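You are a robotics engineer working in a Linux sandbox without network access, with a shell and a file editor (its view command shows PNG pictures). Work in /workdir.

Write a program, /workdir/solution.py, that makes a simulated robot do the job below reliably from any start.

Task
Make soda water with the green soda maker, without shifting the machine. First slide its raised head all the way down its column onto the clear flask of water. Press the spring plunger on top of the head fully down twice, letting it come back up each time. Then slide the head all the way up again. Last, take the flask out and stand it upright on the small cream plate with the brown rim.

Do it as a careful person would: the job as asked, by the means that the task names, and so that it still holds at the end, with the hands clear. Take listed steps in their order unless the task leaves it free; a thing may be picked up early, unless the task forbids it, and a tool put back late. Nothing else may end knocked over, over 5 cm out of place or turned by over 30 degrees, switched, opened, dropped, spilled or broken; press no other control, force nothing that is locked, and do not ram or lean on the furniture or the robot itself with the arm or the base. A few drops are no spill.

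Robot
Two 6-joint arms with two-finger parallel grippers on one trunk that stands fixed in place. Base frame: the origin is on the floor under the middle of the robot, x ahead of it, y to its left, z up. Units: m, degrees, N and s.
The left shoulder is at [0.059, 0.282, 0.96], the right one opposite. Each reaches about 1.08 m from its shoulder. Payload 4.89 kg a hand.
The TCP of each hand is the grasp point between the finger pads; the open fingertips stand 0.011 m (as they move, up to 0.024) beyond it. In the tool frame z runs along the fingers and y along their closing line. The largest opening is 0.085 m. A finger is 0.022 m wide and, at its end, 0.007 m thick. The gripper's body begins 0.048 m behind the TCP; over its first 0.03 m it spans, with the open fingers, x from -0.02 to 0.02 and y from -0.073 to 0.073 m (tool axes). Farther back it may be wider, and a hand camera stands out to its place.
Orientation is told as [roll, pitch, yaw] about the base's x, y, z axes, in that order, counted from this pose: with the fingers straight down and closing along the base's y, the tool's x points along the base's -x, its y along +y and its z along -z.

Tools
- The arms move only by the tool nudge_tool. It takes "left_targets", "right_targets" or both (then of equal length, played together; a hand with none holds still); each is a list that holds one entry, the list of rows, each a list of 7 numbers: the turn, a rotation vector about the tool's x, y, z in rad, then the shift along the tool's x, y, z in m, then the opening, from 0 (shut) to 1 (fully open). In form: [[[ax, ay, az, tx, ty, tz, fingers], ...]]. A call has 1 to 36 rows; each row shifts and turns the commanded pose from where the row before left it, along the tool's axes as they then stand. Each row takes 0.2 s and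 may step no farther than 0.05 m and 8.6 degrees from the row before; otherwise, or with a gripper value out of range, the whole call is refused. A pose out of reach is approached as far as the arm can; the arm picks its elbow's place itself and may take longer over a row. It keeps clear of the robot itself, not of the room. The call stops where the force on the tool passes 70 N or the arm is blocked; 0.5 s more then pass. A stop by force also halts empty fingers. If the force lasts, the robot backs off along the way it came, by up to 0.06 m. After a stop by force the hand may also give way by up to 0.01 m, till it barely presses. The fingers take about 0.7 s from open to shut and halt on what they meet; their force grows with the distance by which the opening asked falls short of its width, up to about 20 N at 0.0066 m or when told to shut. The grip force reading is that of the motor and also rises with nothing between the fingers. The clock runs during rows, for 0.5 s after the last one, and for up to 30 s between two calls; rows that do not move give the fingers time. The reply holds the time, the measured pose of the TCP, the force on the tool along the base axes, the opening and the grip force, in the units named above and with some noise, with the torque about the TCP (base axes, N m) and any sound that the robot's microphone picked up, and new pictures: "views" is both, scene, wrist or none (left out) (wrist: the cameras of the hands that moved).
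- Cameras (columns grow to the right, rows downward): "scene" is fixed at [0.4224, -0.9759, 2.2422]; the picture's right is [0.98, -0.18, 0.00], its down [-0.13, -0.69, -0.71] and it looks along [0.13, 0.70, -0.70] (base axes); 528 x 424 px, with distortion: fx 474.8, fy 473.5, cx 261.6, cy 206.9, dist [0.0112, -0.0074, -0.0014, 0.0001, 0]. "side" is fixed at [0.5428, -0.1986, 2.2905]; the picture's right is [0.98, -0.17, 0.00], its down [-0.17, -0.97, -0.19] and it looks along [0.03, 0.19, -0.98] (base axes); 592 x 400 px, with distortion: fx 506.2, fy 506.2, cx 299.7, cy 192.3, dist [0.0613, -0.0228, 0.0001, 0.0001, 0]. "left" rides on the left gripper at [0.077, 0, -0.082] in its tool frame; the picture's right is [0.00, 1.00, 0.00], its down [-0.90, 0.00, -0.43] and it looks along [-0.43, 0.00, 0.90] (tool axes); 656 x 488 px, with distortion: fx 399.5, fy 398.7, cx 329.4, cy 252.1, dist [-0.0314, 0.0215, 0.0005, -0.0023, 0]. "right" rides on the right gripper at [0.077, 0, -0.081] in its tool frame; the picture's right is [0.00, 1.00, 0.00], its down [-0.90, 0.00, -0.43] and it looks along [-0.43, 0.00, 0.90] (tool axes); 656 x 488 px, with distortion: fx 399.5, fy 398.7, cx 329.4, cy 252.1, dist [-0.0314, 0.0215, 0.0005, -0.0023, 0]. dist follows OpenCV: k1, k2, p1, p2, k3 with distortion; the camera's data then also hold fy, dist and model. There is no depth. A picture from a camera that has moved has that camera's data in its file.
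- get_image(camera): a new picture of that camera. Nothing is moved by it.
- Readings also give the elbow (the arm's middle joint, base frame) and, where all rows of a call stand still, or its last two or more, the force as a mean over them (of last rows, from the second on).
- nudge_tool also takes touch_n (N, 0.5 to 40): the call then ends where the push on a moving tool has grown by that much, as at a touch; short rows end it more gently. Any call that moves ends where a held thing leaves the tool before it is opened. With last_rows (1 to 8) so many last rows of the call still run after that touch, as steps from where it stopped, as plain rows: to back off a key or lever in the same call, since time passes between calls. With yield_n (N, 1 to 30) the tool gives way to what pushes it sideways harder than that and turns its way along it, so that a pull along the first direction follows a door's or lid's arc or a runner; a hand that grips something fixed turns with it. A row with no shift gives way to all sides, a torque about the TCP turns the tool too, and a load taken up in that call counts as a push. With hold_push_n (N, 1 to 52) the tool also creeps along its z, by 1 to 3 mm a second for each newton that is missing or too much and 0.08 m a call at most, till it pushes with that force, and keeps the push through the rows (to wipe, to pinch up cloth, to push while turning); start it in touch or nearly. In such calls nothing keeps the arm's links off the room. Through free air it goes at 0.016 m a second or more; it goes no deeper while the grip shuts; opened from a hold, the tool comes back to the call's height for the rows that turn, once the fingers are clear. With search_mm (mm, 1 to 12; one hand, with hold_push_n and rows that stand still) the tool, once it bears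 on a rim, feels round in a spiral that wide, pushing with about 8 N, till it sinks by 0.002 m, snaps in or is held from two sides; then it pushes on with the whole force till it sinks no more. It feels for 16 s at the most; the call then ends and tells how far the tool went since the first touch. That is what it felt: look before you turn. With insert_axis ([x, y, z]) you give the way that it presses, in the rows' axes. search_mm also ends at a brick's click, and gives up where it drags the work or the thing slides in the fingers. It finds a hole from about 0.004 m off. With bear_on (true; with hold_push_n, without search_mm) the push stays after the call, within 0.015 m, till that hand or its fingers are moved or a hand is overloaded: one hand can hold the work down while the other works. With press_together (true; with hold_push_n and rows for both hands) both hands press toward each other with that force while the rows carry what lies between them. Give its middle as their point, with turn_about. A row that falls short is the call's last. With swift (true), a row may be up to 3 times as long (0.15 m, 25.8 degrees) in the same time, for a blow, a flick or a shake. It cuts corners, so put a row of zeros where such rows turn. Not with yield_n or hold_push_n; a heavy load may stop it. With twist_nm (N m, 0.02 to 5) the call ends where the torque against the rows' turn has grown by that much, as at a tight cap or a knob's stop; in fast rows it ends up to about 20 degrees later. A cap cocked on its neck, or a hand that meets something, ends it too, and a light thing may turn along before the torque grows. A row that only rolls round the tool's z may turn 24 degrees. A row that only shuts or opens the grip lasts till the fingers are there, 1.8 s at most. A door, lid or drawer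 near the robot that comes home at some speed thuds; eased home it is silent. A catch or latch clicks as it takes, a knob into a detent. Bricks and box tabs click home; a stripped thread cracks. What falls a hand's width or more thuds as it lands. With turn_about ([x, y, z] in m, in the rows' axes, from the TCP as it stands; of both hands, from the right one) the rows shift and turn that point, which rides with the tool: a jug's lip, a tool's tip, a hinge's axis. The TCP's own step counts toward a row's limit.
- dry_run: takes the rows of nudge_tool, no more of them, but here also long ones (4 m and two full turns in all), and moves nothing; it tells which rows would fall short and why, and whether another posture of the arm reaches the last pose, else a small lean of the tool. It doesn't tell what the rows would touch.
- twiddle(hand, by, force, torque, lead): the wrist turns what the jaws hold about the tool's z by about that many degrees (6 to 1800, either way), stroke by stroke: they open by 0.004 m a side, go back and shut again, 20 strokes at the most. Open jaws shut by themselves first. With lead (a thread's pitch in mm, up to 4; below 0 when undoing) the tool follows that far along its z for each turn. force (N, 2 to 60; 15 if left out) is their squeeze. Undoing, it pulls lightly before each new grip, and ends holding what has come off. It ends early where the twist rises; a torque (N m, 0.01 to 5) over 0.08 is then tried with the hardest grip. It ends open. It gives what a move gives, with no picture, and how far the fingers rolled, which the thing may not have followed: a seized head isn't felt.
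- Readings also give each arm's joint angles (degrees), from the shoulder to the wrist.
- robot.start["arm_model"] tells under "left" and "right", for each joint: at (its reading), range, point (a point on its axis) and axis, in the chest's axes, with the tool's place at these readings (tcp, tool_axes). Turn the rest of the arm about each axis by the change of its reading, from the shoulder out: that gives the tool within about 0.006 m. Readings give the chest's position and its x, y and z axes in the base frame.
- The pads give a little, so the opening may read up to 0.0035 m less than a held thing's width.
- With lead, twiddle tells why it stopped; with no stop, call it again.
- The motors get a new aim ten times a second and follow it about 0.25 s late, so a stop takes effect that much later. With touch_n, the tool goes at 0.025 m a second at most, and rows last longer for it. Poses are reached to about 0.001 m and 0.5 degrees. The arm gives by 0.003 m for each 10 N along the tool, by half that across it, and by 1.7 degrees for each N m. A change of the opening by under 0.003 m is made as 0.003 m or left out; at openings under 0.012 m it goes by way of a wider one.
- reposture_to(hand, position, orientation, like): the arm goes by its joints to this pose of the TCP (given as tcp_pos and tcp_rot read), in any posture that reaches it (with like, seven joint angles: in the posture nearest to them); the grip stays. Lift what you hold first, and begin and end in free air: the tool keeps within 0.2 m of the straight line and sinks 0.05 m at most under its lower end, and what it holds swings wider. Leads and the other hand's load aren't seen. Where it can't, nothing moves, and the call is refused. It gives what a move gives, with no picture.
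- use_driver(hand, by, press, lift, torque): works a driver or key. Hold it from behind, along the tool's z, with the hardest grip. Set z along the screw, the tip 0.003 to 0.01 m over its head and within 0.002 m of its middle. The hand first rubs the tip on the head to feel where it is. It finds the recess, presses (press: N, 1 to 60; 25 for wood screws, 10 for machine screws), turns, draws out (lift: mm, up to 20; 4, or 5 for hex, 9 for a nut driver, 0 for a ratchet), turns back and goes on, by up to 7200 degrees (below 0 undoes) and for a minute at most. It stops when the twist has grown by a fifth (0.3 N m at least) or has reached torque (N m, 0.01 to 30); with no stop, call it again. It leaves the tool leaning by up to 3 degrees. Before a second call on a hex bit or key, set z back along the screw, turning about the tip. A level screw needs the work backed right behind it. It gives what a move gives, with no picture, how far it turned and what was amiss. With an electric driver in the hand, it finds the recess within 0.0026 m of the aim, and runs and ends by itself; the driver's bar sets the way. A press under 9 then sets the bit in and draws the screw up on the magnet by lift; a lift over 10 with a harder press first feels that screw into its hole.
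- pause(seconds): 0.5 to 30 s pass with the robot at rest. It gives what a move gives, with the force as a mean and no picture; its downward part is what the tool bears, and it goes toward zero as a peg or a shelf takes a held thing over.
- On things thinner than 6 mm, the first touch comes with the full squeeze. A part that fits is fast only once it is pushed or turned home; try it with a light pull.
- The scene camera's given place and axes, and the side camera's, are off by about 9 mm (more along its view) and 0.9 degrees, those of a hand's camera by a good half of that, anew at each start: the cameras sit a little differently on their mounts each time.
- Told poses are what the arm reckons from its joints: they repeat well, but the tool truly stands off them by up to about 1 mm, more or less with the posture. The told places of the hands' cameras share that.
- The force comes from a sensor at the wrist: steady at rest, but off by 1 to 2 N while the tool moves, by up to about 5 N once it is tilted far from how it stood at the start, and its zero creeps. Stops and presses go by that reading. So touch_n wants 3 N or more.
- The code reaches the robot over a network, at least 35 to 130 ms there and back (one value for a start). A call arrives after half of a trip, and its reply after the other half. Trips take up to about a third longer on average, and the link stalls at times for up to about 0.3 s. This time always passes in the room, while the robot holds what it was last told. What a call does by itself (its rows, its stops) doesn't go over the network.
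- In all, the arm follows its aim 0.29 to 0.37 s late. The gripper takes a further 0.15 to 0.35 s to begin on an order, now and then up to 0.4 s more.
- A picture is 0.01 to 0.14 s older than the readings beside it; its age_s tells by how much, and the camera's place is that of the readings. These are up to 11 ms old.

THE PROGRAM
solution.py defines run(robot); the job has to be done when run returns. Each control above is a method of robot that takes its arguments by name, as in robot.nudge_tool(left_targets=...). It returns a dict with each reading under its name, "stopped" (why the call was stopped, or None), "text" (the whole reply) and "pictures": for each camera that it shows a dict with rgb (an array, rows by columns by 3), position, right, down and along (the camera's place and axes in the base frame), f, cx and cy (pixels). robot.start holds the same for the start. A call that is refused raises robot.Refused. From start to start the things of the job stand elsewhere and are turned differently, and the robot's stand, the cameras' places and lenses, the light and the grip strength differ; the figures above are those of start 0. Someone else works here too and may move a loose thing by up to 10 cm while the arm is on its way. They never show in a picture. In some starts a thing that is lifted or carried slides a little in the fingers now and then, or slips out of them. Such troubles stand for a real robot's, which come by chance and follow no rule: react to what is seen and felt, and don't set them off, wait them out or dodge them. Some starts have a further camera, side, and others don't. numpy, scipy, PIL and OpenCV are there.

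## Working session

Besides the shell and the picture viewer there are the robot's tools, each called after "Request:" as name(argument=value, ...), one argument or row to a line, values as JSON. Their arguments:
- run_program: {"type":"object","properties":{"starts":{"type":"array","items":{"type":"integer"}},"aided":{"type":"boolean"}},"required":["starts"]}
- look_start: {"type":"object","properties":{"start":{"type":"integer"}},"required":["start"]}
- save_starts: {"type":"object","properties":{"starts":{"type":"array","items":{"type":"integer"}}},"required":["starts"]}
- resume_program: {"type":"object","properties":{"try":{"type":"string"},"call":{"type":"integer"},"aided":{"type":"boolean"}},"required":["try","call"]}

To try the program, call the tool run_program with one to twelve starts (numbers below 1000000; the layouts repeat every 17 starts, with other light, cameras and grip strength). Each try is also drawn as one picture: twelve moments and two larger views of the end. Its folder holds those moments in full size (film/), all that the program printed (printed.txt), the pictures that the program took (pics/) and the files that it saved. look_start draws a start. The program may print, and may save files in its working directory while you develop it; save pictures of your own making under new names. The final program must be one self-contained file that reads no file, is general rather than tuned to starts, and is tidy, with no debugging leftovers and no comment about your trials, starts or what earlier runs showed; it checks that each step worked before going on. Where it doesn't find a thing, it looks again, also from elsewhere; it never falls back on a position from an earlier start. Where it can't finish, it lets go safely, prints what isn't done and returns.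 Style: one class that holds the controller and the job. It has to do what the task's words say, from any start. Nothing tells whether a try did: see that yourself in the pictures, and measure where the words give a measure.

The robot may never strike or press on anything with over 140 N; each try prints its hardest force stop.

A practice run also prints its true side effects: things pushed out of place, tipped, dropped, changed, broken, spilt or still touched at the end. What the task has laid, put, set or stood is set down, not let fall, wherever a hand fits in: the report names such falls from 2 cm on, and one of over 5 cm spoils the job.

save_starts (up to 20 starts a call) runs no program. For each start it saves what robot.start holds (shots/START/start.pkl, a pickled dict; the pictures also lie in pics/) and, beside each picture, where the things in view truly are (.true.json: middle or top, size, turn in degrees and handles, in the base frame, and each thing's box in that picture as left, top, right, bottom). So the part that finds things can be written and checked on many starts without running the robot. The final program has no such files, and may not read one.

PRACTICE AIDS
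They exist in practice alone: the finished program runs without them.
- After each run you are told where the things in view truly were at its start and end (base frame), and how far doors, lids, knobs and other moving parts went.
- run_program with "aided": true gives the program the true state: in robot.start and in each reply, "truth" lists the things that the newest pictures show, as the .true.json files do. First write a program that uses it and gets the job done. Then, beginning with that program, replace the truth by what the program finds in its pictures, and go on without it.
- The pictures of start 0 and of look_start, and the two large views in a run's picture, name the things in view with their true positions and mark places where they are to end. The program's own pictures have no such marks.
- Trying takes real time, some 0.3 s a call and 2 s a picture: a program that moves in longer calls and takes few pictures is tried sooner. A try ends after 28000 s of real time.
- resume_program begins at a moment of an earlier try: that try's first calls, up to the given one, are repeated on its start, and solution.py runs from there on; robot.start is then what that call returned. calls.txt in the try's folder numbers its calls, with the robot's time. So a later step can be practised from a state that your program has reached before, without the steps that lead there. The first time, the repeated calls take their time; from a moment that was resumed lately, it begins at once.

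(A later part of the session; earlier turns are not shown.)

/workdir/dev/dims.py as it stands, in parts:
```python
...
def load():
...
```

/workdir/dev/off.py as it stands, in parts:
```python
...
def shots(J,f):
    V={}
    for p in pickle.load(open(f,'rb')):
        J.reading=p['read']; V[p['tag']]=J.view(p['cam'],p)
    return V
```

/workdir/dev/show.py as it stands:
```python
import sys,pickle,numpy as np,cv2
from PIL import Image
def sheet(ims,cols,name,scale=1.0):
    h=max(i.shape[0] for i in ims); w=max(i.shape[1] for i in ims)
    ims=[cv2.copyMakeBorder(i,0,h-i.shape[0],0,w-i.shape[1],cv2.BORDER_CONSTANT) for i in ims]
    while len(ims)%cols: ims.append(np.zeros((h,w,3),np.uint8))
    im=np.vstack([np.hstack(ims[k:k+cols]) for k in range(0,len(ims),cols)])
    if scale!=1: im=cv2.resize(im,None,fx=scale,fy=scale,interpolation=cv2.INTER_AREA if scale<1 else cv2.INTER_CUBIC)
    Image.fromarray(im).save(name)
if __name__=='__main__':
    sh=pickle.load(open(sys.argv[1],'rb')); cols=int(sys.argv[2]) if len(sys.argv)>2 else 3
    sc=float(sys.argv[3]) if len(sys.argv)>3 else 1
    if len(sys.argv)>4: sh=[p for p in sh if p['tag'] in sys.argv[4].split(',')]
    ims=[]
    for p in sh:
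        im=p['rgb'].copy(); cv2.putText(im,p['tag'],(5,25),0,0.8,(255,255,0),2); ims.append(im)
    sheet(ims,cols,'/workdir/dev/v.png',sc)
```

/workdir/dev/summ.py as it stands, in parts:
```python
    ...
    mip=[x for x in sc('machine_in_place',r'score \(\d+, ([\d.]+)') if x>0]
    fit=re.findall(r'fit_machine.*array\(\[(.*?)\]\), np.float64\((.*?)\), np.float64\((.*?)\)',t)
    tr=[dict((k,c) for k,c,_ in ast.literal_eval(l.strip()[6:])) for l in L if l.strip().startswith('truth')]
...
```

Request:
run_program(
  starts=[9,10,12,13,14,16,17,18,19,20,21,22],
  aided=true,
)

```text
start 9: the program ran to its end; ended at 241 s after 136 calls; force stops 0; side effects: none; picture: runs/009_start9/film.png
truly, at the start (base frame, m): soda maker head middle [0.762, 0.01, 1.336], slid to 0.1584 (shut 0.0, open 0.16); soda maker plunger middle [0.743, 0.01, 1.39], slid to -0.0 (shut 0.0, open 0.012); soda flask middle [0.718, 0.01, 1.023], turned 0.0 degrees; side plate middle [0.693, -0.247, 0.922], turned 110.0 degrees; espresso beaker middle [0.72, 0.22, 0.953], turned 0.0 degrees; mug middle [0.734, 0.412, 0.958], turned 40.0 degrees; water jug middle [0.73, -0.5, 0.982], turned 90.0 degrees
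truly, at the end (base frame, m): soda maker head middle [0.761, 0.01, 1.337], slid to 0.16 (shut 0.0, open 0.16); soda maker plunger middle [0.742, 0.01, 1.391], slid to -0.0 (shut 0.0, open 0.012); soda flask middle [0.717, 0.01, 1.023], turned 0.0 degrees; side plate middle [0.693, -0.247, 0.922], turned 110.0 degrees; soda maker middle [0.772, 0.01, 1.125], turned -90.0 degrees; espresso beaker middle [0.72, 0.22, 0.953], turned 0.0 degrees; frother button middle [0.893, -0.052, 0.937], slid to -0.0 (shut 0.0, open 0.003); mug middle [0.734, 0.412, 0.958], turned 40.0 degrees; kettle switch middle [0.863, 0.263, 0.948], turned to 0.0 degrees (shut 0.0, open 14.0); frother jug middle [0.96, -0.04, 1.015], turned -90.0 degrees; milk frother middle [0.96, -0.04, 0.935], turned -90.0 degrees
truly, parts that move: soda maker head slides from 0 (shut) to 160 (open) mm: 158.4 at the start, -0 to 160 on the way, 160 at the end; soda maker plunger slides from 0 (shut) to 12 (open) mm: -0 at the start, -0 to 12 on the way, -0 at the end; paper straw drawer slides from 0 (shut) to 160 (open) mm: 0 at the start, 0 to 0 on the way, 0 at the end; coffee filter drawer slides from 0 (shut) to 160 (open) mm: 0 at the start, 0 to 0 on the way, 0 at the end; descaler drawer slides from 0 (shut) to 160 (open) mm: 0 at the start, 0 to 0 on the way, 0 at the end; kettle switch turns from 0 (shut) to 14 (open) degrees: 0 at the start, 0 to 0 on the way, 0 at the end; kettle lid turns from 0 (shut) to 82 (open) degrees: -0 at the start, -0 to -0 on the way, -0 at the end; frother button slides from 0 (shut) to 3 (open) mm: -0 at the start, -0 to -0 on the way, -0 at the end
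Stopped: the flask could not be gripped. Not done: standing the flask on the plate, seeing that the head is still up.

start 10: the program ran to its end; ended at 51 s after 26 calls; force stops 0; side effects: none; picture: runs/009_start10/film.png
truly, at the start (base frame, m): soda maker head middle [0.762, 0.01, 1.336], slid to 0.1584 (shut 0.0, open 0.16); soda maker plunger middle [0.743, 0.01, 1.39], slid to -0.0 (shut 0.0, open 0.012); soda flask middle [0.718, 0.01, 1.023], turned 0.0 degrees; side plate middle [0.714, -0.295, 0.922], turned 176.0 degrees; espresso beaker middle [0.72, 0.22, 0.953], turned 0.0 degrees; mug middle [0.734, 0.412, 0.958], turned 40.0 degrees; water jug middle [0.73, -0.5, 0.982], turned 90.0 degrees
truly, at the end (base frame, m): soda maker head middle [0.762, 0.01, 1.336], slid to 0.1584 (shut 0.0, open 0.16); soda maker plunger middle [0.743, 0.01, 1.39], slid to -0.0 (shut 0.0, open 0.012); soda flask middle [0.718, 0.01, 1.023], turned 0.0 degrees; side plate middle [0.714, -0.295, 0.922], turned 176.0 degrees; espresso beaker middle [0.72, 0.22, 0.953], turned 0.0 degrees; soda maker middle [0.773, 0.01, 1.125], turned -90.0 degrees; mug middle [0.734, 0.412, 0.958], turned 40.0 degrees
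truly, parts that move: soda maker head slides from 0 (shut) to 160 (open) mm: 158.4 at the start, 158.4 to 158.4 on the way, 158.4 at the end; soda maker plunger slides from 0 (shut) to 12 (open) mm: -0 at the start, -0 to -0 on the way, -0 at the end
Stopped: the soda maker could not be measured. Not done: finding the soda maker, lowering the head, the first press, the second press, raising the head, standing the flask on the plate, seeing that the head is still up.

start 12: the program ran to its end; ended at 223 s after 136 calls; force stops 0; side effects: none; picture: runs/009_start12/film.png
truly, at the start (base frame, m): soda maker head middle [0.712, 0.01, 1.336], slid to 0.1584 (shut 0.0, open 0.16); soda maker plunger middle [0.693, 0.01, 1.39], slid to -0.0 (shut 0.0, open 0.012); soda flask middle [0.668, 0.01, 1.023], turned 0.0 degrees; side plate middle [0.651, -0.199, 0.922], turned -18.0 degrees; espresso beaker middle [0.67, 0.22, 0.953], turned 0.0 degrees; mug middle [0.684, 0.412, 0.958], turned 40.0 degrees; water jug middle [0.68, -0.5, 0.982], turned 90.0 degrees; kettle switch middle [0.813, 0.263, 0.948], turned to 0.0 degrees (shut 0.0, open 14.0); kettle lid middle [0.911, 0.315, 1.125], turned to -0.0 degrees (shut 0.0, open 82.0); soda maker middle [0.723, 0.01, 1.125], turned -90.0 degrees; descaler drawer middle [0.875, -0.313, 1.46], slid to 0.0 (shut 0.0, open 0.16); coffee filter drawer middle [0.875, 0.213, 1.46], slid to 0.0 (shut 0.0, open 0.16)
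truly, at the end (base frame, m): soda maker head middle [0.711, 0.01, 1.337], slid to 0.1599 (shut 0.0, open 0.16); soda maker plunger middle [0.692, 0.01, 1.391], slid to -0.0 (shut 0.0, open 0.012); soda flask middle [0.649, -0.199, 1.01], turned 0.0 degrees; side plate middle [0.651, -0.199, 0.922], turned -18.0 degrees; espresso beaker middle [0.67, 0.22, 0.953], turned 0.0 degrees; mug middle [0.684, 0.412, 0.958], turned 40.0 degrees; soda maker middle [0.722, 0.01, 1.125], turned -90.0 degrees
truly, parts that move: soda maker head slides from 0 (shut) to 160 (open) mm: 158.4 at the start, -0 to 160 on the way, 159.9 at the end; soda maker plunger slides from 0 (shut) to 12 (open) mm: -0 at the start, -0 to 12 on the way, -0 at the end; kettle switch turns from 0 (shut) to 14 (open) degrees: 0 at the start, 0 to 0 on the way, 0 at the end; kettle lid turns from 0 (shut) to 82 (open) degrees: -0 at the start, -0 to -0 on the way, -0 at the end; descaler drawer slides from 0 (shut) to 160 (open) mm: 0 at the start, 0 to 0 on the way, 0 at the end; coffee filter drawer slides from 0 (shut) to 160 (open) mm: 0 at the start, 0 to 0 on the way, 0 at the end; paper straw drawer slides from 0 (shut) to 160 (open) mm: 0 at the start, 0 to 0 on the way, 0 at the end; frother button slides from 0 (shut) to 3 (open) mm: -0 at the start, -0 to -0 on the way, -0 at the end
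The soda water is made and stands on the plate.

start 13: the program ran to its end; ended at 220 s after 132 calls; force stops 0; side effects: none; picture: runs/009_start13/film.png
truly, at the start (base frame, m): soda maker head middle [0.762, 0.01, 1.336], slid to 0.1584 (shut 0.0, open 0.16); soda maker plunger middle [0.743, 0.01, 1.39], slid to -0.0 (shut 0.0, open 0.012); soda flask middle [0.718, 0.01, 1.023], turned 0.0 degrees; side plate middle [0.718, -0.292, 0.922], turned 178.0 degrees; espresso beaker middle [0.72, 0.22, 0.953], turned 0.0 degrees; mug middle [0.734, 0.412, 0.958], turned 40.0 degrees; water jug middle [0.73, -0.5, 0.982], turned 90.0 degrees
truly, at the end (base frame, m): soda maker head middle [0.761, 0.01, 1.337], slid to 0.1599 (shut 0.0, open 0.16); soda maker plunger middle [0.742, 0.01, 1.391], slid to -0.0 (shut 0.0, open 0.012); soda flask middle [0.715, -0.291, 1.01], turned 0.0 degrees; side plate middle [0.718, -0.292, 0.922], turned 178.0 degrees; espresso beaker middle [0.72, 0.22, 0.953], turned 0.0 degrees; mug middle [0.734, 0.412, 0.958], turned 40.0 degrees; soda maker middle [0.772, 0.01, 1.125], turned -90.0 degrees
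truly, parts that move: soda maker head slides from 0 (shut) to 160 (open) mm: 158.4 at the start, -0 to 160 on the way, 159.9 at the end; soda maker plunger slides from 0 (shut) to 12 (open) mm: -0 at the start, -0 to 12 on the way, -0 at the end; paper straw drawer slides from 0 (shut) to 160 (open) mm: 0 at the start, 0 to 0 on the way, 0 at the end; coffee filter drawer slides from 0 (shut) to 160 (open) mm: 0 at the start, 0 to 0 on the way, 0 at the end; descaler drawer slides from 0 (shut) to 160 (open) mm: 0 at the start, 0 to 0 on the way, 0 at the end; kettle switch turns from 0 (shut) to 14 (open) degrees: 0 at the start, 0 to 0 on the way, 0 at the end; kettle lid turns from 0 (shut) to 82 (open) degrees: -0 at the start, -0 to -0 on the way, -0 at the end; frother button slides from 0 (shut) to 3 (open) mm: -0 at the start, -0 to -0 on the way, -0 at the end
The soda water is made and stands on the plate.

start 14: the program ran to its end; ended at 209 s after 129 calls; force stops 0; side effects: none; picture: runs/009_start14/film.png
truly, at the start (base frame, m): soda maker head middle [0.762, 0.01, 1.336], slid to 0.1584 (shut 0.0, open 0.16); soda maker plunger middle [0.743, 0.01, 1.39], slid to -0.0 (shut 0.0, open 0.012); soda flask middle [0.718, 0.01, 1.023], turned 0.0 degrees; side plate middle [0.719, -0.238, 0.922], turned 42.0 degrees; espresso beaker middle [0.72, 0.22, 0.953], turned 0.0 degrees; mug middle [0.734, 0.412, 0.958], turned 40.0 degrees; water jug middle [0.73, -0.5, 0.982], turned 90.0 degrees
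truly, at the end (base frame, m): soda maker head middle [0.762, 0.01, 1.337], slid to 0.1599 (shut 0.0, open 0.16); soda maker plunger middle [0.743, 0.01, 1.391], slid to -0.0 (shut 0.0, open 0.012); soda flask middle [0.715, -0.238, 1.01], turned 0.0 degrees; side plate middle [0.719, -0.238, 0.922], turned 42.0 degrees; espresso beaker middle [0.72, 0.22, 0.953], turned 0.0 degrees; mug middle [0.734, 0.412, 0.958], turned 40.0 degrees; soda maker middle [0.773, 0.01, 1.125], turned -90.0 degrees
truly, parts that move: soda maker head slides from 0 (shut) to 160 (open) mm: 158.4 at the start, -0 to 160 on the way, 159.9 at the end; soda maker plunger slides from 0 (shut) to 12 (open) mm: -0 at the start, -0 to 12 on the way, -0 at the end; paper straw drawer slides from 0 (shut) to 160 (open) mm: 0 at the start, 0 to 0 on the way, 0 at the end; coffee filter drawer slides from 0 (shut) to 160 (open) mm: 0 at the start, 0 to 0 on the way, 0 at the end; descaler drawer slides from 0 (shut) to 160 (open) mm: 0 at the start, 0 to 0 on the way, 0 at the end; kettle switch turns from 0 (shut) to 14 (open) degrees: 0 at the start, 0 to 0 on the way, 0 at the end; kettle lid turns from 0 (shut) to 82 (open) degrees: -0 at the start, -0 to -0 on the way, -0 at the end; frother button slides from 0 (shut) to 3 (open) mm: -0 at the start, -0 to -0 on the way, -0 at the end
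The soda water is made and stands on the plate.

start 16: the program ran to its end; ended at 49 s after 26 calls; force stops 0; side effects: none; picture: runs/009_start16/film.png
truly, at the start (base frame, m): soda maker head middle [0.762, 0.01, 1.336], slid to 0.1584 (shut 0.0, open 0.16); soda maker plunger middle [0.743, 0.01, 1.39], slid to -0.0 (shut 0.0, open 0.012); soda flask middle [0.718, 0.01, 1.023], turned 0.0 degrees; side plate middle [0.779, -0.253, 0.922], turned 98.0 degrees; espresso beaker middle [0.72, 0.22, 0.953], turned 0.0 degrees; mug middle [0.734, 0.412, 0.958], turned 40.0 degrees; water jug middle [0.73, -0.5, 0.982], turned 90.0 degrees
truly, at the end (base frame, m): soda maker head middle [0.762, 0.01, 1.336], slid to 0.1584 (shut 0.0, open 0.16); soda maker plunger middle [0.743, 0.01, 1.39], slid to -0.0 (shut 0.0, open 0.012); soda flask middle [0.718, 0.01, 1.023], turned 0.0 degrees; side plate middle [0.779, -0.253, 0.922], turned 98.0 degrees; espresso beaker middle [0.72, 0.22, 0.953], turned 0.0 degrees; soda maker middle [0.773, 0.01, 1.125], turned -90.0 degrees; mug middle [0.734, 0.412, 0.958], turned 40.0 degrees
truly, parts that move: soda maker head slides from 0 (shut) to 160 (open) mm: 158.4 at the start, 158.4 to 158.4 on the way, 158.4 at the end; soda maker plunger slides from 0 (shut) to 12 (open) mm: -0 at the start, -0 to -0 on the way, -0 at the end
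Stopped: the soda maker could not be measured. Not done: finding the soda maker, lowering the head, the first press, the second press, raising the head, standing the flask on the plate, seeing that the head is still up.

start 17: the program ran to its end; ended at 228 s after 140 calls; force stops 0; side effects: none; picture: runs/009_start17/film.png
truly, at the start (base frame, m): soda maker head middle [0.762, 0.01, 1.336], slid to 0.1584 (shut 0.0, open 0.16); soda maker plunger middle [0.743, 0.01, 1.39], slid to -0.0 (shut 0.0, open 0.012); soda flask middle [0.718, 0.01, 1.023], turned 0.0 degrees; side plate middle [0.706, -0.23, 0.922], turned -146.0 degrees; espresso beaker middle [0.72, 0.22, 0.953], turned 0.0 degrees; mug middle [0.734, 0.412, 0.958], turned 40.0 degrees; water jug middle [0.73, -0.5, 0.982], turned 90.0 degrees
truly, at the end (base frame, m): soda maker head middle [0.762, 0.01, 1.337], slid to 0.1599 (shut 0.0, open 0.16); soda maker plunger middle [0.742, 0.01, 1.391], slid to -0.0 (shut 0.0, open 0.012); soda flask middle [0.71, -0.23, 1.01], turned -2.0 degrees; side plate middle [0.706, -0.23, 0.922], turned -146.0 degrees; espresso beaker middle [0.72, 0.22, 0.953], turned 0.0 degrees; mug middle [0.734, 0.412, 0.958], turned 40.0 degrees; coffee filter drawer middle [0.925, 0.213, 1.46], slid to 0.0 (shut 0.0, open 0.16); soda maker middle [0.772, 0.01, 1.125], turned -90.0 degrees
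truly, parts that move: soda maker head slides from 0 (shut) to 160 (open) mm: 158.4 at the start, -0 to 160 on the way, 159.9 at the end; soda maker plunger slides from 0 (shut) to 12 (open) mm: -0 at the start, -0 to 12 on the way, -0 at the end; coffee filter drawer slides from 0 (shut) to 160 (open) mm: 0 at the start, 0 to 0 on the way, 0 at the end; paper straw drawer slides from 0 (shut) to 160 (open) mm: 0 at the start, 0 to 0 on the way, 0 at the end; descaler drawer slides from 0 (shut) to 160 (open) mm: 0 at the start, 0 to 0 on the way, 0 at the end; frother button slides from 0 (shut) to 3 (open) mm: -0 at the start, -0 to -0 on the way, -0 at the end; kettle switch turns from 0 (shut) to 14 (open) degrees: 0 at the start, 0 to 0 on the way, 0 at the end; kettle lid turns from 0 (shut) to 82 (open) degrees: -0 at the start, -0 to -0 on the way, -0 at the end
The soda water is made and stands on the plate.

start 18: the program ran to its end; ended at 209 s after 126 calls; force stops 0; side effects: none; picture: runs/009_start18/film.png
truly, at the start (base frame, m): soda maker head middle [0.712, -0.04, 1.336], slid to 0.1584 (shut 0.0, open 0.16); soda maker plunger middle [0.693, -0.04, 1.39], slid to -0.0 (shut 0.0, open 0.012); soda flask middle [0.668, -0.04, 1.023], turned 0.0 degrees; side plate middle [0.697, -0.279, 0.922], turned -18.0 degrees; mug middle [0.684, 0.362, 0.958], turned 40.0 degrees; espresso beaker middle [0.67, 0.17, 0.953], turned 0.0 degrees; soda maker middle [0.723, -0.04, 1.125], turned -90.0 degrees; water jug middle [0.68, -0.55, 0.982], turned 90.0 degrees; kettle lid middle [0.911, 0.265, 1.125], turned to -0.0 degrees (shut 0.0, open 82.0); kettle switch middle [0.813, 0.213, 0.948], turned to 0.0 degrees (shut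 0.0, open 14.0); descaler drawer middle [0.875, -0.363, 1.46], slid to 0.0 (shut 0.0, open 0.16); coffee filter drawer middle [0.875, 0.163, 1.46], slid to 0.0 (shut 0.0, open 0.16)
truly, at the end (base frame, m): soda maker head middle [0.712, -0.04, 1.336], slid to 0.1585 (shut 0.0, open 0.16); soda maker plunger middle [0.693, -0.04, 1.39], slid to -0.0 (shut 0.0, open 0.012); soda flask middle [0.696, -0.276, 1.01], turned 1.0 degrees; side plate middle [0.697, -0.279, 0.922], turned -18.0 degrees; espresso beaker middle [0.67, 0.17, 0.953], turned 0.0 degrees; soda maker middle [0.723, -0.04, 1.125], turned -90.0 degrees; mug middle [0.684, 0.362, 0.958], turned 40.0 degrees
truly, parts that move: soda maker head slides from 0 (shut) to 160 (open) mm: 158.4 at the start, -0 to 158.5 on the way, 158.5 at the end; soda maker plunger slides from 0 (shut) to 12 (open) mm: -0 at the start, -0 to 12 on the way, -0 at the end; kettle lid turns from 0 (shut) to 82 (open) degrees: -0 at the start, -0 to -0 on the way, -0 at the end; kettle switch turns from 0 (shut) to 14 (open) degrees: 0 at the start, 0 to 0 on the way, 0 at the end; descaler drawer slides from 0 (shut) to 160 (open) mm: 0 at the start, 0 to 0 on the way, 0 at the end; coffee filter drawer slides from 0 (shut) to 160 (open) mm: 0 at the start, 0 to 0 on the way, 0 at the end; paper straw drawer slides from 0 (shut) to 160 (open) mm: 0 at the start, 0 to 0 on the way, 0 at the end; frother button slides from 0 (shut) to 3 (open) mm: -0 at the start, -0 to -0 on the way, -0 at the end
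The soda water is made and stands on the plate.

start 19: the program ran to its end; ended at 18 s after 10 calls; force stops 0; side effects: none; picture: runs/009_start19/film.png
truly, at the start (base frame, m): soda maker head middle [0.712, 0.01, 1.336], slid to 0.1584 (shut 0.0, open 0.16); soda maker plunger middle [0.693, 0.01, 1.39], slid to -0.0 (shut 0.0, open 0.012); soda flask middle [0.668, 0.01, 1.023], turned 0.0 degrees; side plate middle [0.727, -0.258, 0.922], turned 37.0 degrees; espresso beaker middle [0.67, 0.22, 0.953], turned 0.0 degrees; mug middle [0.684, 0.412, 0.958], turned 40.0 degrees; water jug middle [0.68, -0.5, 0.982], turned 90.0 degrees; kettle switch middle [0.813, 0.263, 0.948], turned to 0.0 degrees (shut 0.0, open 14.0); kettle lid middle [0.911, 0.315, 1.125], turned to -0.0 degrees (shut 0.0, open 82.0); soda maker middle [0.723, 0.01, 1.125], turned -90.0 degrees; descaler drawer middle [0.875, -0.313, 1.46], slid to 0.0 (shut 0.0, open 0.16); coffee filter drawer middle [0.875, 0.213, 1.46], slid to 0.0 (shut 0.0, open 0.16)
truly, at the end (base frame, m): soda maker head middle [0.712, 0.01, 1.336], slid to 0.1584 (shut 0.0, open 0.16); soda maker plunger middle [0.693, 0.01, 1.39], slid to -0.0 (shut 0.0, open 0.012); soda flask middle [0.668, 0.01, 1.023], turned 0.0 degrees; side plate middle [0.727, -0.258, 0.922], turned 37.0 degrees; espresso beaker middle [0.67, 0.22, 0.953], turned 0.0 degrees; mug middle [0.684, 0.412, 0.958], turned 40.0 degrees; soda maker middle [0.723, 0.01, 1.125], turned -90.0 degrees
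truly, parts that move: soda maker head slides from 0 (shut) to 160 (open) mm: 158.4 at the start, 158.4 to 158.4 on the way, 158.4 at the end; soda maker plunger slides from 0 (shut) to 12 (open) mm: -0 at the start, -0 to -0 on the way, -0 at the end; kettle switch turns from 0 (shut) to 14 (open) degrees: 0 at the start, 0 to 0 on the way, 0 at the end; kettle lid turns from 0 (shut) to 82 (open) degrees: -0 at the start, -0 to -0 on the way, -0 at the end; descaler drawer slides from 0 (shut) to 160 (open) mm: 0 at the start, 0 to 0 on the way, 0 at the end; coffee filter drawer slides from 0 (shut) to 160 (open) mm: 0 at the start, 0 to 0 on the way, 0 at the end
Stopped: the arm did not get to [0.43 0.01 1.28]. Not done: finding the soda maker, lowering the head, the first press, the second press, raising the head, standing the flask on the plate, seeing that the head is still up.

start 20: the program ran to its end; ended at 18 s after 10 calls; force stops 0; side effects: none; picture: runs/009_start20/film.png
truly, at the start (base frame, m): soda maker head middle [0.712, 0.01, 1.336], slid to 0.1584 (shut 0.0, open 0.16); soda maker plunger middle [0.693, 0.01, 1.39], slid to -0.0 (shut 0.0, open 0.012); soda flask middle [0.668, 0.01, 1.023], turned 0.0 degrees; side plate middle [0.641, -0.194, 0.922], turned 70.0 degrees; espresso beaker middle [0.67, 0.22, 0.953], turned 0.0 degrees; mug middle [0.684, 0.412, 0.958], turned 40.0 degrees; water jug middle [0.68, -0.5, 0.982], turned 90.0 degrees; kettle switch middle [0.813, 0.263, 0.948], turned to 0.0 degrees (shut 0.0, open 14.0); kettle lid middle [0.911, 0.315, 1.125], turned to -0.0 degrees (shut 0.0, open 82.0); soda maker middle [0.723, 0.01, 1.125], turned -90.0 degrees; descaler drawer middle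 [0.875, -0.313, 1.46], slid to 0.0 (shut 0.0, open 0.16); coffee filter drawer middle [0.875, 0.213, 1.46], slid to 0.0 (shut 0.0, open 0.16)
truly, at the end (base frame, m): soda maker head middle [0.712, 0.01, 1.336], slid to 0.1584 (shut 0.0, open 0.16); soda maker plunger middle [0.693, 0.01, 1.39], slid to -0.0 (shut 0.0, open 0.012); soda flask middle [0.668, 0.01, 1.023], turned 0.0 degrees; side plate middle [0.641, -0.194, 0.922], turned 70.0 degrees; espresso beaker middle [0.67, 0.22, 0.953], turned 0.0 degrees; soda maker middle [0.723, 0.01, 1.125], turned -90.0 degrees; mug middle [0.684, 0.412, 0.958], turned 40.0 degrees
truly, parts that move: soda maker head slides from 0 (shut) to 160 (open) mm: 158.4 at the start, 158.4 to 158.4 on the way, 158.4 at the end; soda maker plunger slides from 0 (shut) to 12 (open) mm: -0 at the start, -0 to -0 on the way, -0 at the end; kettle switch turns from 0 (shut) to 14 (open) degrees: 0 at the start, 0 to 0 on the way, 0 at the end; kettle lid turns from 0 (shut) to 82 (open) degrees: -0 at the start, -0 to -0 on the way, -0 at the end; descaler drawer slides from 0 (shut) to 160 (open) mm: 0 at the start, 0 to 0 on the way, 0 at the end; coffee filter drawer slides from 0 (shut) to 160 (open) mm: 0 at the start, 0 to 0 on the way, 0 at the end
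Stopped: the arm did not get to [0.43 0.   1.28]. Not done: finding the soda maker, lowering the head, the first press, the second press, raising the head, standing the flask on the plate, seeing that the head is still up.

start 21: the program ran to its end; ended at 227 s after 137 calls; force stops 0; side effects: none; picture: runs/009_start21/film.png
truly, at the start (base frame, m): soda maker head middle [0.712, -0.04, 1.336], slid to 0.1584 (shut 0.0, open 0.16); soda maker plunger middle [0.693, -0.04, 1.39], slid to -0.0 (shut 0.0, open 0.012); soda flask middle [0.668, -0.04, 1.023], turned 0.0 degrees; side plate middle [0.68, -0.268, 0.922], turned 150.0 degrees; mug middle [0.684, 0.362, 0.958], turned 40.0 degrees; espresso beaker middle [0.67, 0.17, 0.953], turned 0.0 degrees; soda maker middle [0.723, -0.04, 1.125], turned -90.0 degrees; water jug middle [0.68, -0.55, 0.982], turned 90.0 degrees; kettle lid middle [0.911, 0.265, 1.125], turned to -0.0 degrees (shut 0.0, open 82.0); kettle switch middle [0.813, 0.213, 0.948], turned to 0.0 degrees (shut 0.0, open 14.0); descaler drawer middle [0.875, -0.363, 1.46], slid to 0.0 (shut 0.0, open 0.16); coffee filter drawer middle [0.875, 0.163, 1.46], slid to 0.0 (shut 0.0, open 0.16)
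truly, at the end (base frame, m): soda maker head middle [0.711, -0.04, 1.337], slid to 0.16 (shut 0.0, open 0.16); soda maker plunger middle [0.692, -0.04, 1.391], slid to -0.0 (shut 0.0, open 0.012); soda flask middle [0.667, -0.04, 1.023], turned 0.0 degrees; side plate middle [0.68, -0.268, 0.922], turned 150.0 degrees; soda maker middle [0.722, -0.04, 1.125], turned -90.0 degrees; espresso beaker middle [0.67, 0.17, 0.953], turned 0.0 degrees; frother button middle [0.843, -0.102, 0.937], slid to -0.0 (shut 0.0, open 0.003); frother jug middle [0.91, -0.09, 1.015], turned -90.0 degrees; kettle switch middle [0.813, 0.213, 0.948], turned to 0.0 degrees (shut 0.0, open 14.0); milk frother middle [0.91, -0.09, 0.935], turned -90.0 degrees; mug middle [0.684, 0.362, 0.958], turned 40.0 degrees; tea strainer drawer middle [0.756, -0.295, 0.764], slid to 0.0 (shut 0.0, open 0.369); coffee filter drawer middle [0.875, 0.163, 1.46], slid to 0.0 (shut 0.0, open 0.16)
truly, parts that move: soda maker head slides from 0 (shut) to 160 (open) mm: 158.4 at the start, -0 to 160 on the way, 160 at the end; soda maker plunger slides from 0 (shut) to 12 (open) mm: -0 at the start, -0 to 12 on the way, -0 at the end; kettle lid turns from 0 (shut) to 82 (open) degrees: -0 at the start, -0 to -0 on the way, -0 at the end; kettle switch turns from 0 (shut) to 14 (open) degrees: 0 at the start, 0 to 0 on the way, 0 at the end; descaler drawer slides from 0 (shut) to 160 (open) mm: 0 at the start, 0 to 0 on the way, 0 at the end; coffee filter drawer slides from 0 (shut) to 160 (open) mm: 0 at the start, 0 to 0 on the way, 0 at the end; paper straw drawer slides from 0 (shut) to 160 (open) mm: 0 at the start, 0 to 0 on the way, 0 at the end; frother button slides from 0 (shut) to 3 (open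) mm: -0 at the start, -0 to -0 on the way, -0 at the end
Stopped: the flask could not be gripped. Not done: standing the flask on the plate, seeing that the head is still up.
The hand could not be drawn clear: 1.0011764705882351 is not a number from 0 to 1.

start 22: the program ran to its end; ended at 235 s after 150 calls; force stops 0; side effects: none; picture: runs/009_start22/film.png
truly, at the start (base frame, m): soda maker head middle [0.762, 0.01, 1.336], slid to 0.1584 (shut 0.0, open 0.16); soda maker plunger middle [0.743, 0.01, 1.39], slid to -0.0 (shut 0.0, open 0.012); soda flask middle [0.718, 0.01, 1.023], turned 0.0 degrees; side plate middle [0.743, -0.234, 0.922], turned 164.0 degrees; espresso beaker middle [0.72, 0.22, 0.953], turned 0.0 degrees; mug middle [0.734, 0.412, 0.958], turned 40.0 degrees; water jug middle [0.73, -0.5, 0.982], turned 90.0 degrees
truly, at the end (base frame, m): soda maker head middle [0.762, 0.01, 1.337], slid to 0.1599 (shut 0.0, open 0.16); soda maker plunger middle [0.743, 0.01, 1.391], slid to -0.0 (shut 0.0, open 0.012); soda flask middle [0.744, -0.234, 1.01], turned 0.0 degrees; side plate middle [0.743, -0.234, 0.922], turned 164.0 degrees; espresso beaker middle [0.72, 0.22, 0.953], turned 0.0 degrees; mug middle [0.734, 0.412, 0.958], turned 40.0 degrees; soda maker middle [0.773, 0.01, 1.125], turned -90.0 degrees
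truly, parts that move: soda maker head slides from 0 (shut) to 160 (open) mm: 158.4 at the start, -0 to 160 on the way, 159.9 at the end; soda maker plunger slides from 0 (shut) to 12 (open) mm: -0 at the start, -0 to 12 on the way, -0 at the end; paper straw drawer slides from 0 (shut) to 160 (open) mm: 0 at the start, 0 to 0 on the way, 0 at the end; coffee filter drawer slides from 0 (shut) to 160 (open) mm: 0 at the start, 0 to 0 on the way, 0 at the end; descaler drawer slides from 0 (shut) to 160 (open) mm: 0 at the start, 0 to 0 on the way, 0 at the end; kettle switch turns from 0 (shut) to 14 (open) degrees: 0 at the start, 0 to 0 on the way, 0 at the end; kettle lid turns from 0 (shut) to 82 (open) degrees: -0 at the start, -0 to -0 on the way, -0 at the end; frother button slides from 0 (shut) to 3 (open) mm: -0 at the start, -0 to -0 on the way, -0 at the end
The soda water is made and stands on the plate.
```

```bash
cd /workdir && python dev/summ.py 009; f(){ cut -c1-230 $1 | grep -v "truth" | sed 's/np.float64//g; s/array//g'; }; echo ---19; f runs/009_start19/log.txt | tail -9; echo ---10; f runs/009_start10/log.txt | grep -v "^    #"; echo ---16; f runs/009_start16/log.txt | grep -v "^    #"
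```

```text
009_start9 cal [296] [ 2.3  0.7 -0.5] h0.1 mip 0.43 fl 0.26 hand - pl l/sc 0.13 0.47 | n 1 2 1 5 0 stops 0 clk 2 slide -1 platemv 0  
009_start10 cal [431, 2211, 4324] [3.4 0.6 0.6] h0.3 mip 0.14 fl - hand - pl l/sc - - | n 1 0 0 0 0 stops 0 clk 0 slide -1 platemv 0  
009_start12 cal [312] [ 4.2 -0.5  0.2] h0.3 mip 0.34 fl 0.47 hand 0.39 pl l/sc 0.12 0.36 | n 1 2 1 3 0 stops 0 clk 2 slide 1 platemv 0  
009_start13 cal [344] [2.9 1.  0.1] h0.2 mip 0.34 fl 0.41 hand 0.58 pl l/sc 0.13 0.52 | n 1 2 1 2 0 stops 0 clk 2 slide 0 platemv 0  
009_start14 cal [251] [ 2.6  0.6 -0.7] h0.2 mip 0.45 fl 0.54 hand 0.40 pl l/sc 0.17 0.46 | n 1 2 1 2 0 stops 0 clk 2 slide 1 platemv 0  
009_start16 cal [164, 1026, 2048] [ 2.7 -0.6  0. ] h0.1 mip 0.19 fl - hand - pl l/sc - - | n 1 0 0 0 0 stops 0 clk 0 slide -1 platemv 0  
009_start17 cal [423] [2.  0.1 1.4] h0.6 mip 0.40 fl 0.36 hand 0.41 pl l/sc 0.38 0.48 | n 1 2 1 2 0 stops 0 clk 2 slide 1 platemv 0  {'thud'}
009_start18 cal [144] [ 1.9  0.8 -0.8] h0.2 mip 0.43 fl 0.65 hand 0.32 pl l/sc 0.36 0.45 | n 1 2 1 2 0 stops 0 clk 2 slide 1 platemv 0  
009_start19 cal []  mip - fl - hand - pl l/sc 0.14 - | n 1 0 0 0 0 stops 0 clk 0 slide -1 platemv 0  
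009_start20 cal []  mip - fl - hand - pl l/sc - - | n 1 0 0 0 0 stops 0 clk 0 slide -1 platemv 0  
009_start21 cal [277, 1821] [ 2.   1.3 -1.5] h0.2 mip 0.19 fl 0.17 hand - pl l/sc 0.33 0.30 | n 1 2 1 4 0 stops 0 clk 2 slide -1 platemv 0  
009_start22 cal [307] [ 0.4  0.6 -0.9] h0.2 mip 0.45 fl 0.35 hand 0.34 pl l/sc 0.14 0.48 | n 1 2 1 3 0 stops 0 clk 2 slide 1 platemv 0  
---19
    #1 l t=4.2 [0.4403, 0.2732, 1.3048] F [-0.4, -0.9, -0.9] w 0.0852 
    #2 r t=8.1 [0.4195, -0.0497, 1.2997] F [1.4, -2.7, 1.2] w 0.0852 
> survey_machine []
    #3 r t=9.8 [0.4206, -0.1482, 1.2856] F [1.4, -3.8, 0.3] w 0.0852 
    #4 r t=12.0 [0.4121, -0.0627, 1.2857] F [1.7, -3.3, -0.5] w 0.0852 
    #5 r t=14.1 [0.3909, 0.0122, 1.2852] F [1.9, -4.2, -1.1] w 0.0852 
    #6 r t=16.8 [0.4073, 0.0119, 1.286] F [1.5, -4.1, -1.3] w 0.0852 
    #7 r t=17.9 [0.4073, 0.0119, 1.2859] F [1.5, -4.0, -1.4] w 0.0852 
> withdraw []
---10
> first_look []
  = scan_for_machine  True score 1.186 (([0.7125, 0.    , 0.9125]), 0.0) 0.1s
  = find_plate right [ 0.7205 -0.294   0.9125] score 0.832  0.3s
> survey_machine []
  = calibrate  True score 431 (([-2.3085, -5.2794, -1.0345]), ([-0.0006,  0.2414,  0.3455])) 0.7s
  = scan_for_machine  True score 1.404 (([0.7425, 0.006 , 0.9065]), 0.0) 0.1s
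  = scan_for_head  None score 1.404 0.16 0.0s
  = fit_machine  None score 1.404 (([0.7214, 0.0106, 0.9106]), (0.2705414067239381), (0.15915478235614666)) 0.1s
  = machine_in_place right True score (108, 0.75)  0.0s
  = machine_in_place right False score (0, 0)  0.0s
  = machine_in_place right True score (90, 0.69)  0.0s
  = machine_in_place right False score (103, 0.18)  0.0s
  = calibrate  True score 2211 (([-2.2113, -5.0808, -0.4802]), ([-0.0188,  0.252 ,  0.2876])) 1.6s
  = scan_for_machine  True score 1.255 (([0.7094, 0.0046, 0.9106]), 0.2705414067239381) 0.1s
  = scan_for_head  None score 1.255 0.16 0.0s
  = fit_machine  None score 1.255 (([0.7233, 0.0104, 0.9099]), (0.018143354022304665), (0.16001349978843)) 0.1s
  = machine_in_place right True score (88, 0.62)  0.0s
  = machine_in_place right False score (0, 0)  0.0s
  = machine_in_place right True score (83, 0.75)  0.0s
  = machine_in_place right False score (93, 0.19)  0.0s
  = calibrate  True score 4324 (([-2.1236, -5.408 , -0.7563]), ([-0.0456,  0.2517,  0.2734])) 2.8s
  = scan_for_machine  True score 1.382 (([0.7353, 0.0044, 0.9099]), 0.018143354022304665) 0.1s
  = scan_for_head  None score 1.382 0.155 0.0s
  = fit_machine  None score 1.382 (([0.7214, 0.0108, 0.9104]), (0.09373790595331653), (0.1588073653455252)) 0.1s
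  = machine_in_place right True score (115, 0.8)  0.0s
  = machine_in_place right False score (0, 0)  0.0s
  = machine_in_place right True score (88, 0.7)  0.0s
  = machine_in_place right False score (100, 0.14)  0.0s
> withdraw []
---16
> first_look []
  = scan_for_machine  True score 1.168 (([0.7125, 0.    , 0.9125]), 0.0) 0.1s
  = find_plate right [ 0.7765 -0.258   0.9125] score 0.733  0.3s
> survey_machine []
  = calibrate  True score 164 (([ 1.4323, -0.8088, -4.8744]), ([ 0.0358,  0.1016, -0.1859])) 0.8s
  = scan_for_machine  True score 1.239 (([0.7185, 0.006 , 0.9065]), -5.0) 0.2s
  = scan_for_head  None score 1.239 0.16 0.0s
  = fit_machine  None score 1.239 (([0.7207, 0.0094, 0.91  ]), (0.13889431658488183), (0.15980271052205852)) 0.1s
  = machine_in_place right True score (108, 0.62)  0.0s
  = machine_in_place right False score (0, 0)  0.0s
  = machine_in_place right True score (89, 0.56)  0.0s
  = machine_in_place right False score (101, 0.23)  0.0s
  = calibrate  True score 1026 (([ 1.4737, -0.8094, -4.2082]), ([ 0.014 ,  0.0979, -0.2226])) 1.6s
  = scan_for_machine  True score 1.164 (([0.7147, 0.0034, 0.91  ]), 0.13889431658488183) 0.1s
  = scan_for_head  None score 1.164 0.16 0.0s
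  = fit_machine  None score 1.164 (([0.7221, 0.0095, 0.9095]), (-0.027569230863705906), (0.1601413825076369)) 0.1s
  = machine_in_place right True score (88, 0.57)  0.0s
  = machine_in_place right False score (0, 0)  0.0s
  = machine_in_place right True score (82, 0.67)  0.0s
  = machine_in_place right False score (91, 0.24)  0.0s
  = calibrate  True score 2048 (([ 1.4174, -0.6814, -4.205 ]), ([ 0.0264,  0.0981, -0.2267])) 2.5s
  = scan_for_machine  True score 1.296 (([0.7101, 0.0035, 0.9095]), -0.027569230863705906) 0.1s
  = scan_for_head  None score 1.296 0.16 0.0s
  = fit_machine  None score 1.296 (([0.7211, 0.0094, 0.9097]), (0.18013181078532942), (0.1593496955422756)) 0.1s
  = machine_in_place right True score (114, 0.61)  0.0s
  = machine_in_place right False score (0, 0)  0.0s
  = machine_in_place right True score (87, 0.57)  0.0s
  = machine_in_place right False score (98, 0.19)  0.0s
> withdraw []
```

```bash
cd /workdir && f(){ cut -c1-150 $1 | grep -v "truth" | sed 's/np.float64//g; s/array//g'; }; for k in 9 21; do echo ---$k; f runs/009_start$k/log.txt | grep -E "calibrate|fit_machine"; f runs/009_start$k/log.txt | sed -n '/> take_flask/,$p' | head -26; done
```

```text
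---9
  = calibrate  True score 296 (([-3.8397,  1.9144,  8.6374]), ([-0.8122,  0.5312,  0.0439])) 0.6s
  = fit_machine  None score 1.235 (([0.7203, 0.0107, 0.9095]), (0.07748731631672456), (0.15907894895092034)) 0.1s
> take_flask []
> survey_flask []
    #73 r t=177.0 [0.5197, -0.0825, 1.1274] F [-0.7, -1.7, 4.1] w 0.0848 
    #74 r t=179.2 [0.4996, 0.0104, 1.1271] F [0.3, -2.6, 2.8] w 0.0848 
  = find_flask  [0.7193 0.0112 0.9275] score 0.731  0.3s
    #75 r t=182.0 [0.5968, 0.0107, 1.0397] F [-0.1, -2.0, 2.9] w 0.0848 
  = find_flask  [0.7208 0.0112 0.9275] score 0.537  0.1s
  = find_flask  [0.7198 0.0112 0.9275] score 0.659  0.1s
    #76 r t=184.4 [0.6573, 0.0112, 1.0394] F [-0.9, -2.3, 2.3] w 0.0848 
  = find_flask  [0.7163 0.0107 0.9275] score 0.485  0.1s
  = find_flask  [0.7198 0.0112 0.9275] score 0.583  0.2s
    #77 r t=188.0 [0.7177, 0.0106, 1.0402] F [-0.4, -1.7, 2.6] w 0.0848 
  = find_flask  None score 0.298  0.1s
    #78 r t=190.8 [0.5977, 0.0109, 1.04] F [0.1, -1.5, 2.8] w 0.0848 
> survey_flask []
    #79 r t=192.7 [0.5215, -0.0822, 1.1277] F [-1.0, -0.9, 3.7] w 0.0848 
    #80 r t=194.9 [0.5013, 0.0115, 1.1281] F [-0.3, -2.3, 3.0] w 0.0848 
  = find_flask  [0.7198 0.0112 0.9275] score 0.696  0.3s
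    #81 r t=197.8 [0.5972, 0.0111, 1.04] F [-0.4, -2.1, 2.8] w 0.0848 
  = find_flask  [0.7208 0.0107 0.9275] score 0.595  0.0s
  = find_flask  [0.7198 0.0112 0.9275] score 0.657  0.1s
    #82 r t=200.1 [0.657, 0.0109, 1.0406] F [-0.3, -2.2, 2.7] w 0.0848 
  = find_flask  [0.7193 0.0092 0.9275] score 0.444  0.0s
  = find_flask  [0.7193 0.0107 0.9275] score 0.574  0.2s
    #83 r t=203.7 [0.7168, 0.0103, 1.0401] F [-0.9, -1.8, 2.8] w 0.0848 
  = find_flask  None score 0.285  0.1s
---21
  = calibrate  True score 277 (([-1.2324,  1.5634,  5.4764]), ([ 0.2491, -0.0739,  0.7447])) 0.7s
  = fit_machine  None score 1.289 (([ 0.67  , -0.0387,  0.9085]), (0.18967746110862663), (0.16007943085677545)) 0.1s
  = calibrate  True score 1821 (([-1.333 ,  1.7073,  5.5587]), ([ 0.2632, -0.0953,  0.7281])) 1.8s
  = fit_machine  None score 1.247 (([ 0.6713, -0.0385,  0.908 ]), (-0.0035741972548514692), (0.1606792475032263)) 0.1s
> take_flask []
> survey_flask []
    #73 r t=171.5 [0.4731, -0.1315, 1.1248] F [-0.8, -0.2, -0.1] w 0.0851 
    #74 r t=173.4 [0.4528, -0.0386, 1.1255] F [-2.4, -0.5, 0.6] w 0.0851 
  = find_flask  [ 0.6703 -0.038   0.926 ] score 0.571  0.3s
    #75 r t=176.0 [0.5485, -0.0369, 1.0374] F [-2.3, 0.4, 1.0] w 0.0851 
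  = find_flask  [ 0.6708 -0.04    0.926 ] score 0.532  0.0s
  = find_flask  [ 0.6708 -0.038   0.926 ] score 0.546  0.1s
    #76 r t=178.1 [0.6091, -0.0372, 1.0376] F [-2.6, -1.1, 0.6] w 0.0851 
  = find_flask  [ 0.6693 -0.04    0.926 ] score 0.314  0.1s
  = find_flask  [ 0.6708 -0.0385  0.926 ] score 0.463  0.2s
    #77 r t=181.4 [0.6686, -0.0382, 1.0373] F [-2.5, 0.1, 0.9] w 0.0851 
  = find_flask  None score 0.202  0.1s
    #78 r t=184.0 [0.5481, -0.0382, 1.0376] F [-1.5, -0.2, 0.2] w 0.0851 
> survey_flask []
    #79 r t=185.8 [0.4733, -0.1316, 1.125] F [-1.9, 0.3, 0.1] w 0.0851 
    #80 r t=187.7 [0.4522, -0.0382, 1.1253] F [-2.2, -0.9, 1.1] w 0.0851 
  = find_flask  [ 0.6703 -0.038   0.926 ] score 0.583  0.3s
    #81 r t=190.3 [0.5481, -0.0371, 1.0373] F [-2.1, -0.4, 0.5] w 0.0851 
  = find_flask  [ 0.6713 -0.0405  0.926 ] score 0.504  0.0s
  = find_flask  [ 0.6708 -0.038   0.926 ] score 0.548  0.1s
    #82 r t=192.4 [0.6087, -0.0374, 1.0379] F [-3.1, -0.8, 0.0] w 0.0851 
  = find_flask  [ 0.6693 -0.0405  0.926 ] score 0.348  0.0s
  = find_flask  [ 0.6703 -0.038   0.926 ] score 0.474  0.2s
    #83 r t=195.8 [0.6686, -0.0367, 1.0379] F [-2.5, 0.0, -0.1] w 0.0851 
  = find_flask  None score 0.172  0.1s
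```

```bash
cd /workdir && cat > dev/pick.py <<'E'
import sys,pickle,cv2,numpy as np
from show import sheet
cols,sc=int(sys.argv[1]),float(sys.argv[2]); ims=[]
for a in sys.argv[3:]:
    run,ix=a.split(':'); sh=pickle.load(open(f'/workdir/runs/{run}/shots.pkl','rb'))
    for i in ix.split(','):
        p=sh[int(i)]; im=p['rgb'].copy(); cv2.putText(im,run[4:]+' '+p['tag'],(5,25),0,0.7,(255,255,0),2); ims.append(im)
sheet(ims,cols,'/workdir/dev/v.png',sc)
E
cd dev; python - <<'E'
import pickle
for k in (9,21):
    print([ (p['tag'],p['cam'][0]) for p in pickle.load(open(f'../runs/009_start{k}/shots.pkl','rb'))][8:26])
E
python pick.py 3 0.9 009_start10:3 009_start16:3 009_start21:3 009_start9:12,19 009_start21:24; cd ..; cut -c1-200 runs/009_start17/log.txt | sed 's/np.float64//g; s/array//g' | grep -B9 -A9 thud
```

```text
[('8 survey_flask', 'r'), ('9 survey_flask', 'r'), ('10 press_plunger', 'r'), ('11 press_plunger', 'r'), ('12 slide_head', 'r'), ('13 slide_head', 'r'), ('14 survey_plate', 'r'), ('15 survey_plate', 'l'), ('16 survey_plate', 's'), ('17 survey_plate', 's'), ('18 survey_flask', 'r'), ('19 survey_flask', 'r'), ('20 take_flask', 'r'), ('21 take_flask', 'r'), ('22 take_flask', 'r'), ('23 survey_flask', 'r'), ('24 survey_flask', 'r'), ('25 take_flask', 'r')]
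[('8 start', 'r'), ('9 slide_head', 'r'), ('10 slide_head', 'r'), ('11 start', 'r'), ('12 press_plunger', 'r'), ('13 press_plunger', 'r'), ('14 slide_head', 'r'), ('15 slide_head', 'r'), ('16 survey_plate', 'r'), ('17 survey_plate', 'l'), ('18 survey_plate', 's'), ('19 survey_plate', 's'), ('20 survey_flask', 'r'), ('21 survey_flask', 'r'), ('22 take_flask', 'r'), ('23 take_flask', 'r'), ('24 take_flask', 'r'), ('25 survey_flask', 'r')]
    #11 r t=30.9 [0.6456, 0.0083, 1.3232] F [-0.1, -1.3, -0.4] w 0.009 
> run_to_stop [-1]
    #12 r t=32.6 [0.6455, 0.0082, 1.321] F [1.3, -1.6, 3.5] w 0.009 
    #13 r t=39.8 [0.6455, 0.0082, 1.1702] F [0.6, 2.5, 4.2] w 0.009 
    #14 r t=41.5 [0.6455, 0.0081, 1.1699] F [0.9, 2.6, 3.5] w 0.009 
    #15 r t=43.2 [0.6455, 0.0082, 1.1692] F [0.1, -0.8, 3.1] w 0.009 
    #16 r t=44.8 [0.6457, 0.008, 1.1677] F [1.0, -0.5, 4.4] w 0.009 
    #17 r t=46.5 [0.6456, 0.0083, 1.167] F [0.2, -0.2, 5.0] w 0.009 
    #18 r t=48.2 [0.6458, 0.0081, 1.1666] F [0.4, -0.6, 4.4] w 0.009 
    #19 r t=49.9 [0.6458, 0.0083, 1.1649] F [0.4, -1.1, 4.3] w 0.009  heard: thud
    #20 r t=51.6 [0.6458, 0.0083, 1.1645] F [0.4, -0.7, 5.1] w 0.009 
    #21 r t=53.3 [0.6458, 0.0083, 1.1645] F [0.5, -1.7, 7.6] w 0.009 
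    #22 r t=54.9 [0.6458, 0.0083, 1.1644] F [0.9, -0.7, 10.2] w 0.009 
    #23 r t=56.6 [0.6458, 0.0083, 1.1645] F [0.8, -1.5, 7.5] w 0.009 
    #24 r t=60.2 [0.6454, 0.0081, 1.1636] F [0.5, -1.1, 1.8] w 0.0429 
    #25 r t=63.1 [0.5052, 0.0069, 1.1617] F [1.8, -1.3, 1.9] w 0.0429 
      truth [(' head', [0.762, 0.01, 1.177], -0.0), ('flask', [0.718, 0.01, 1.023], 0), ('plate', [0.706, -0.23, 0.922], 0)]
  = machine_in_place right True score (99, 0.57)  0.0s
      truth [(' head', [0.762, 0.01, 1.177], -0.0), ('flask', [0.718, 0.01, 1.023], 0), ('plate', [0.706, -0.23, 0.922], 0)]
```

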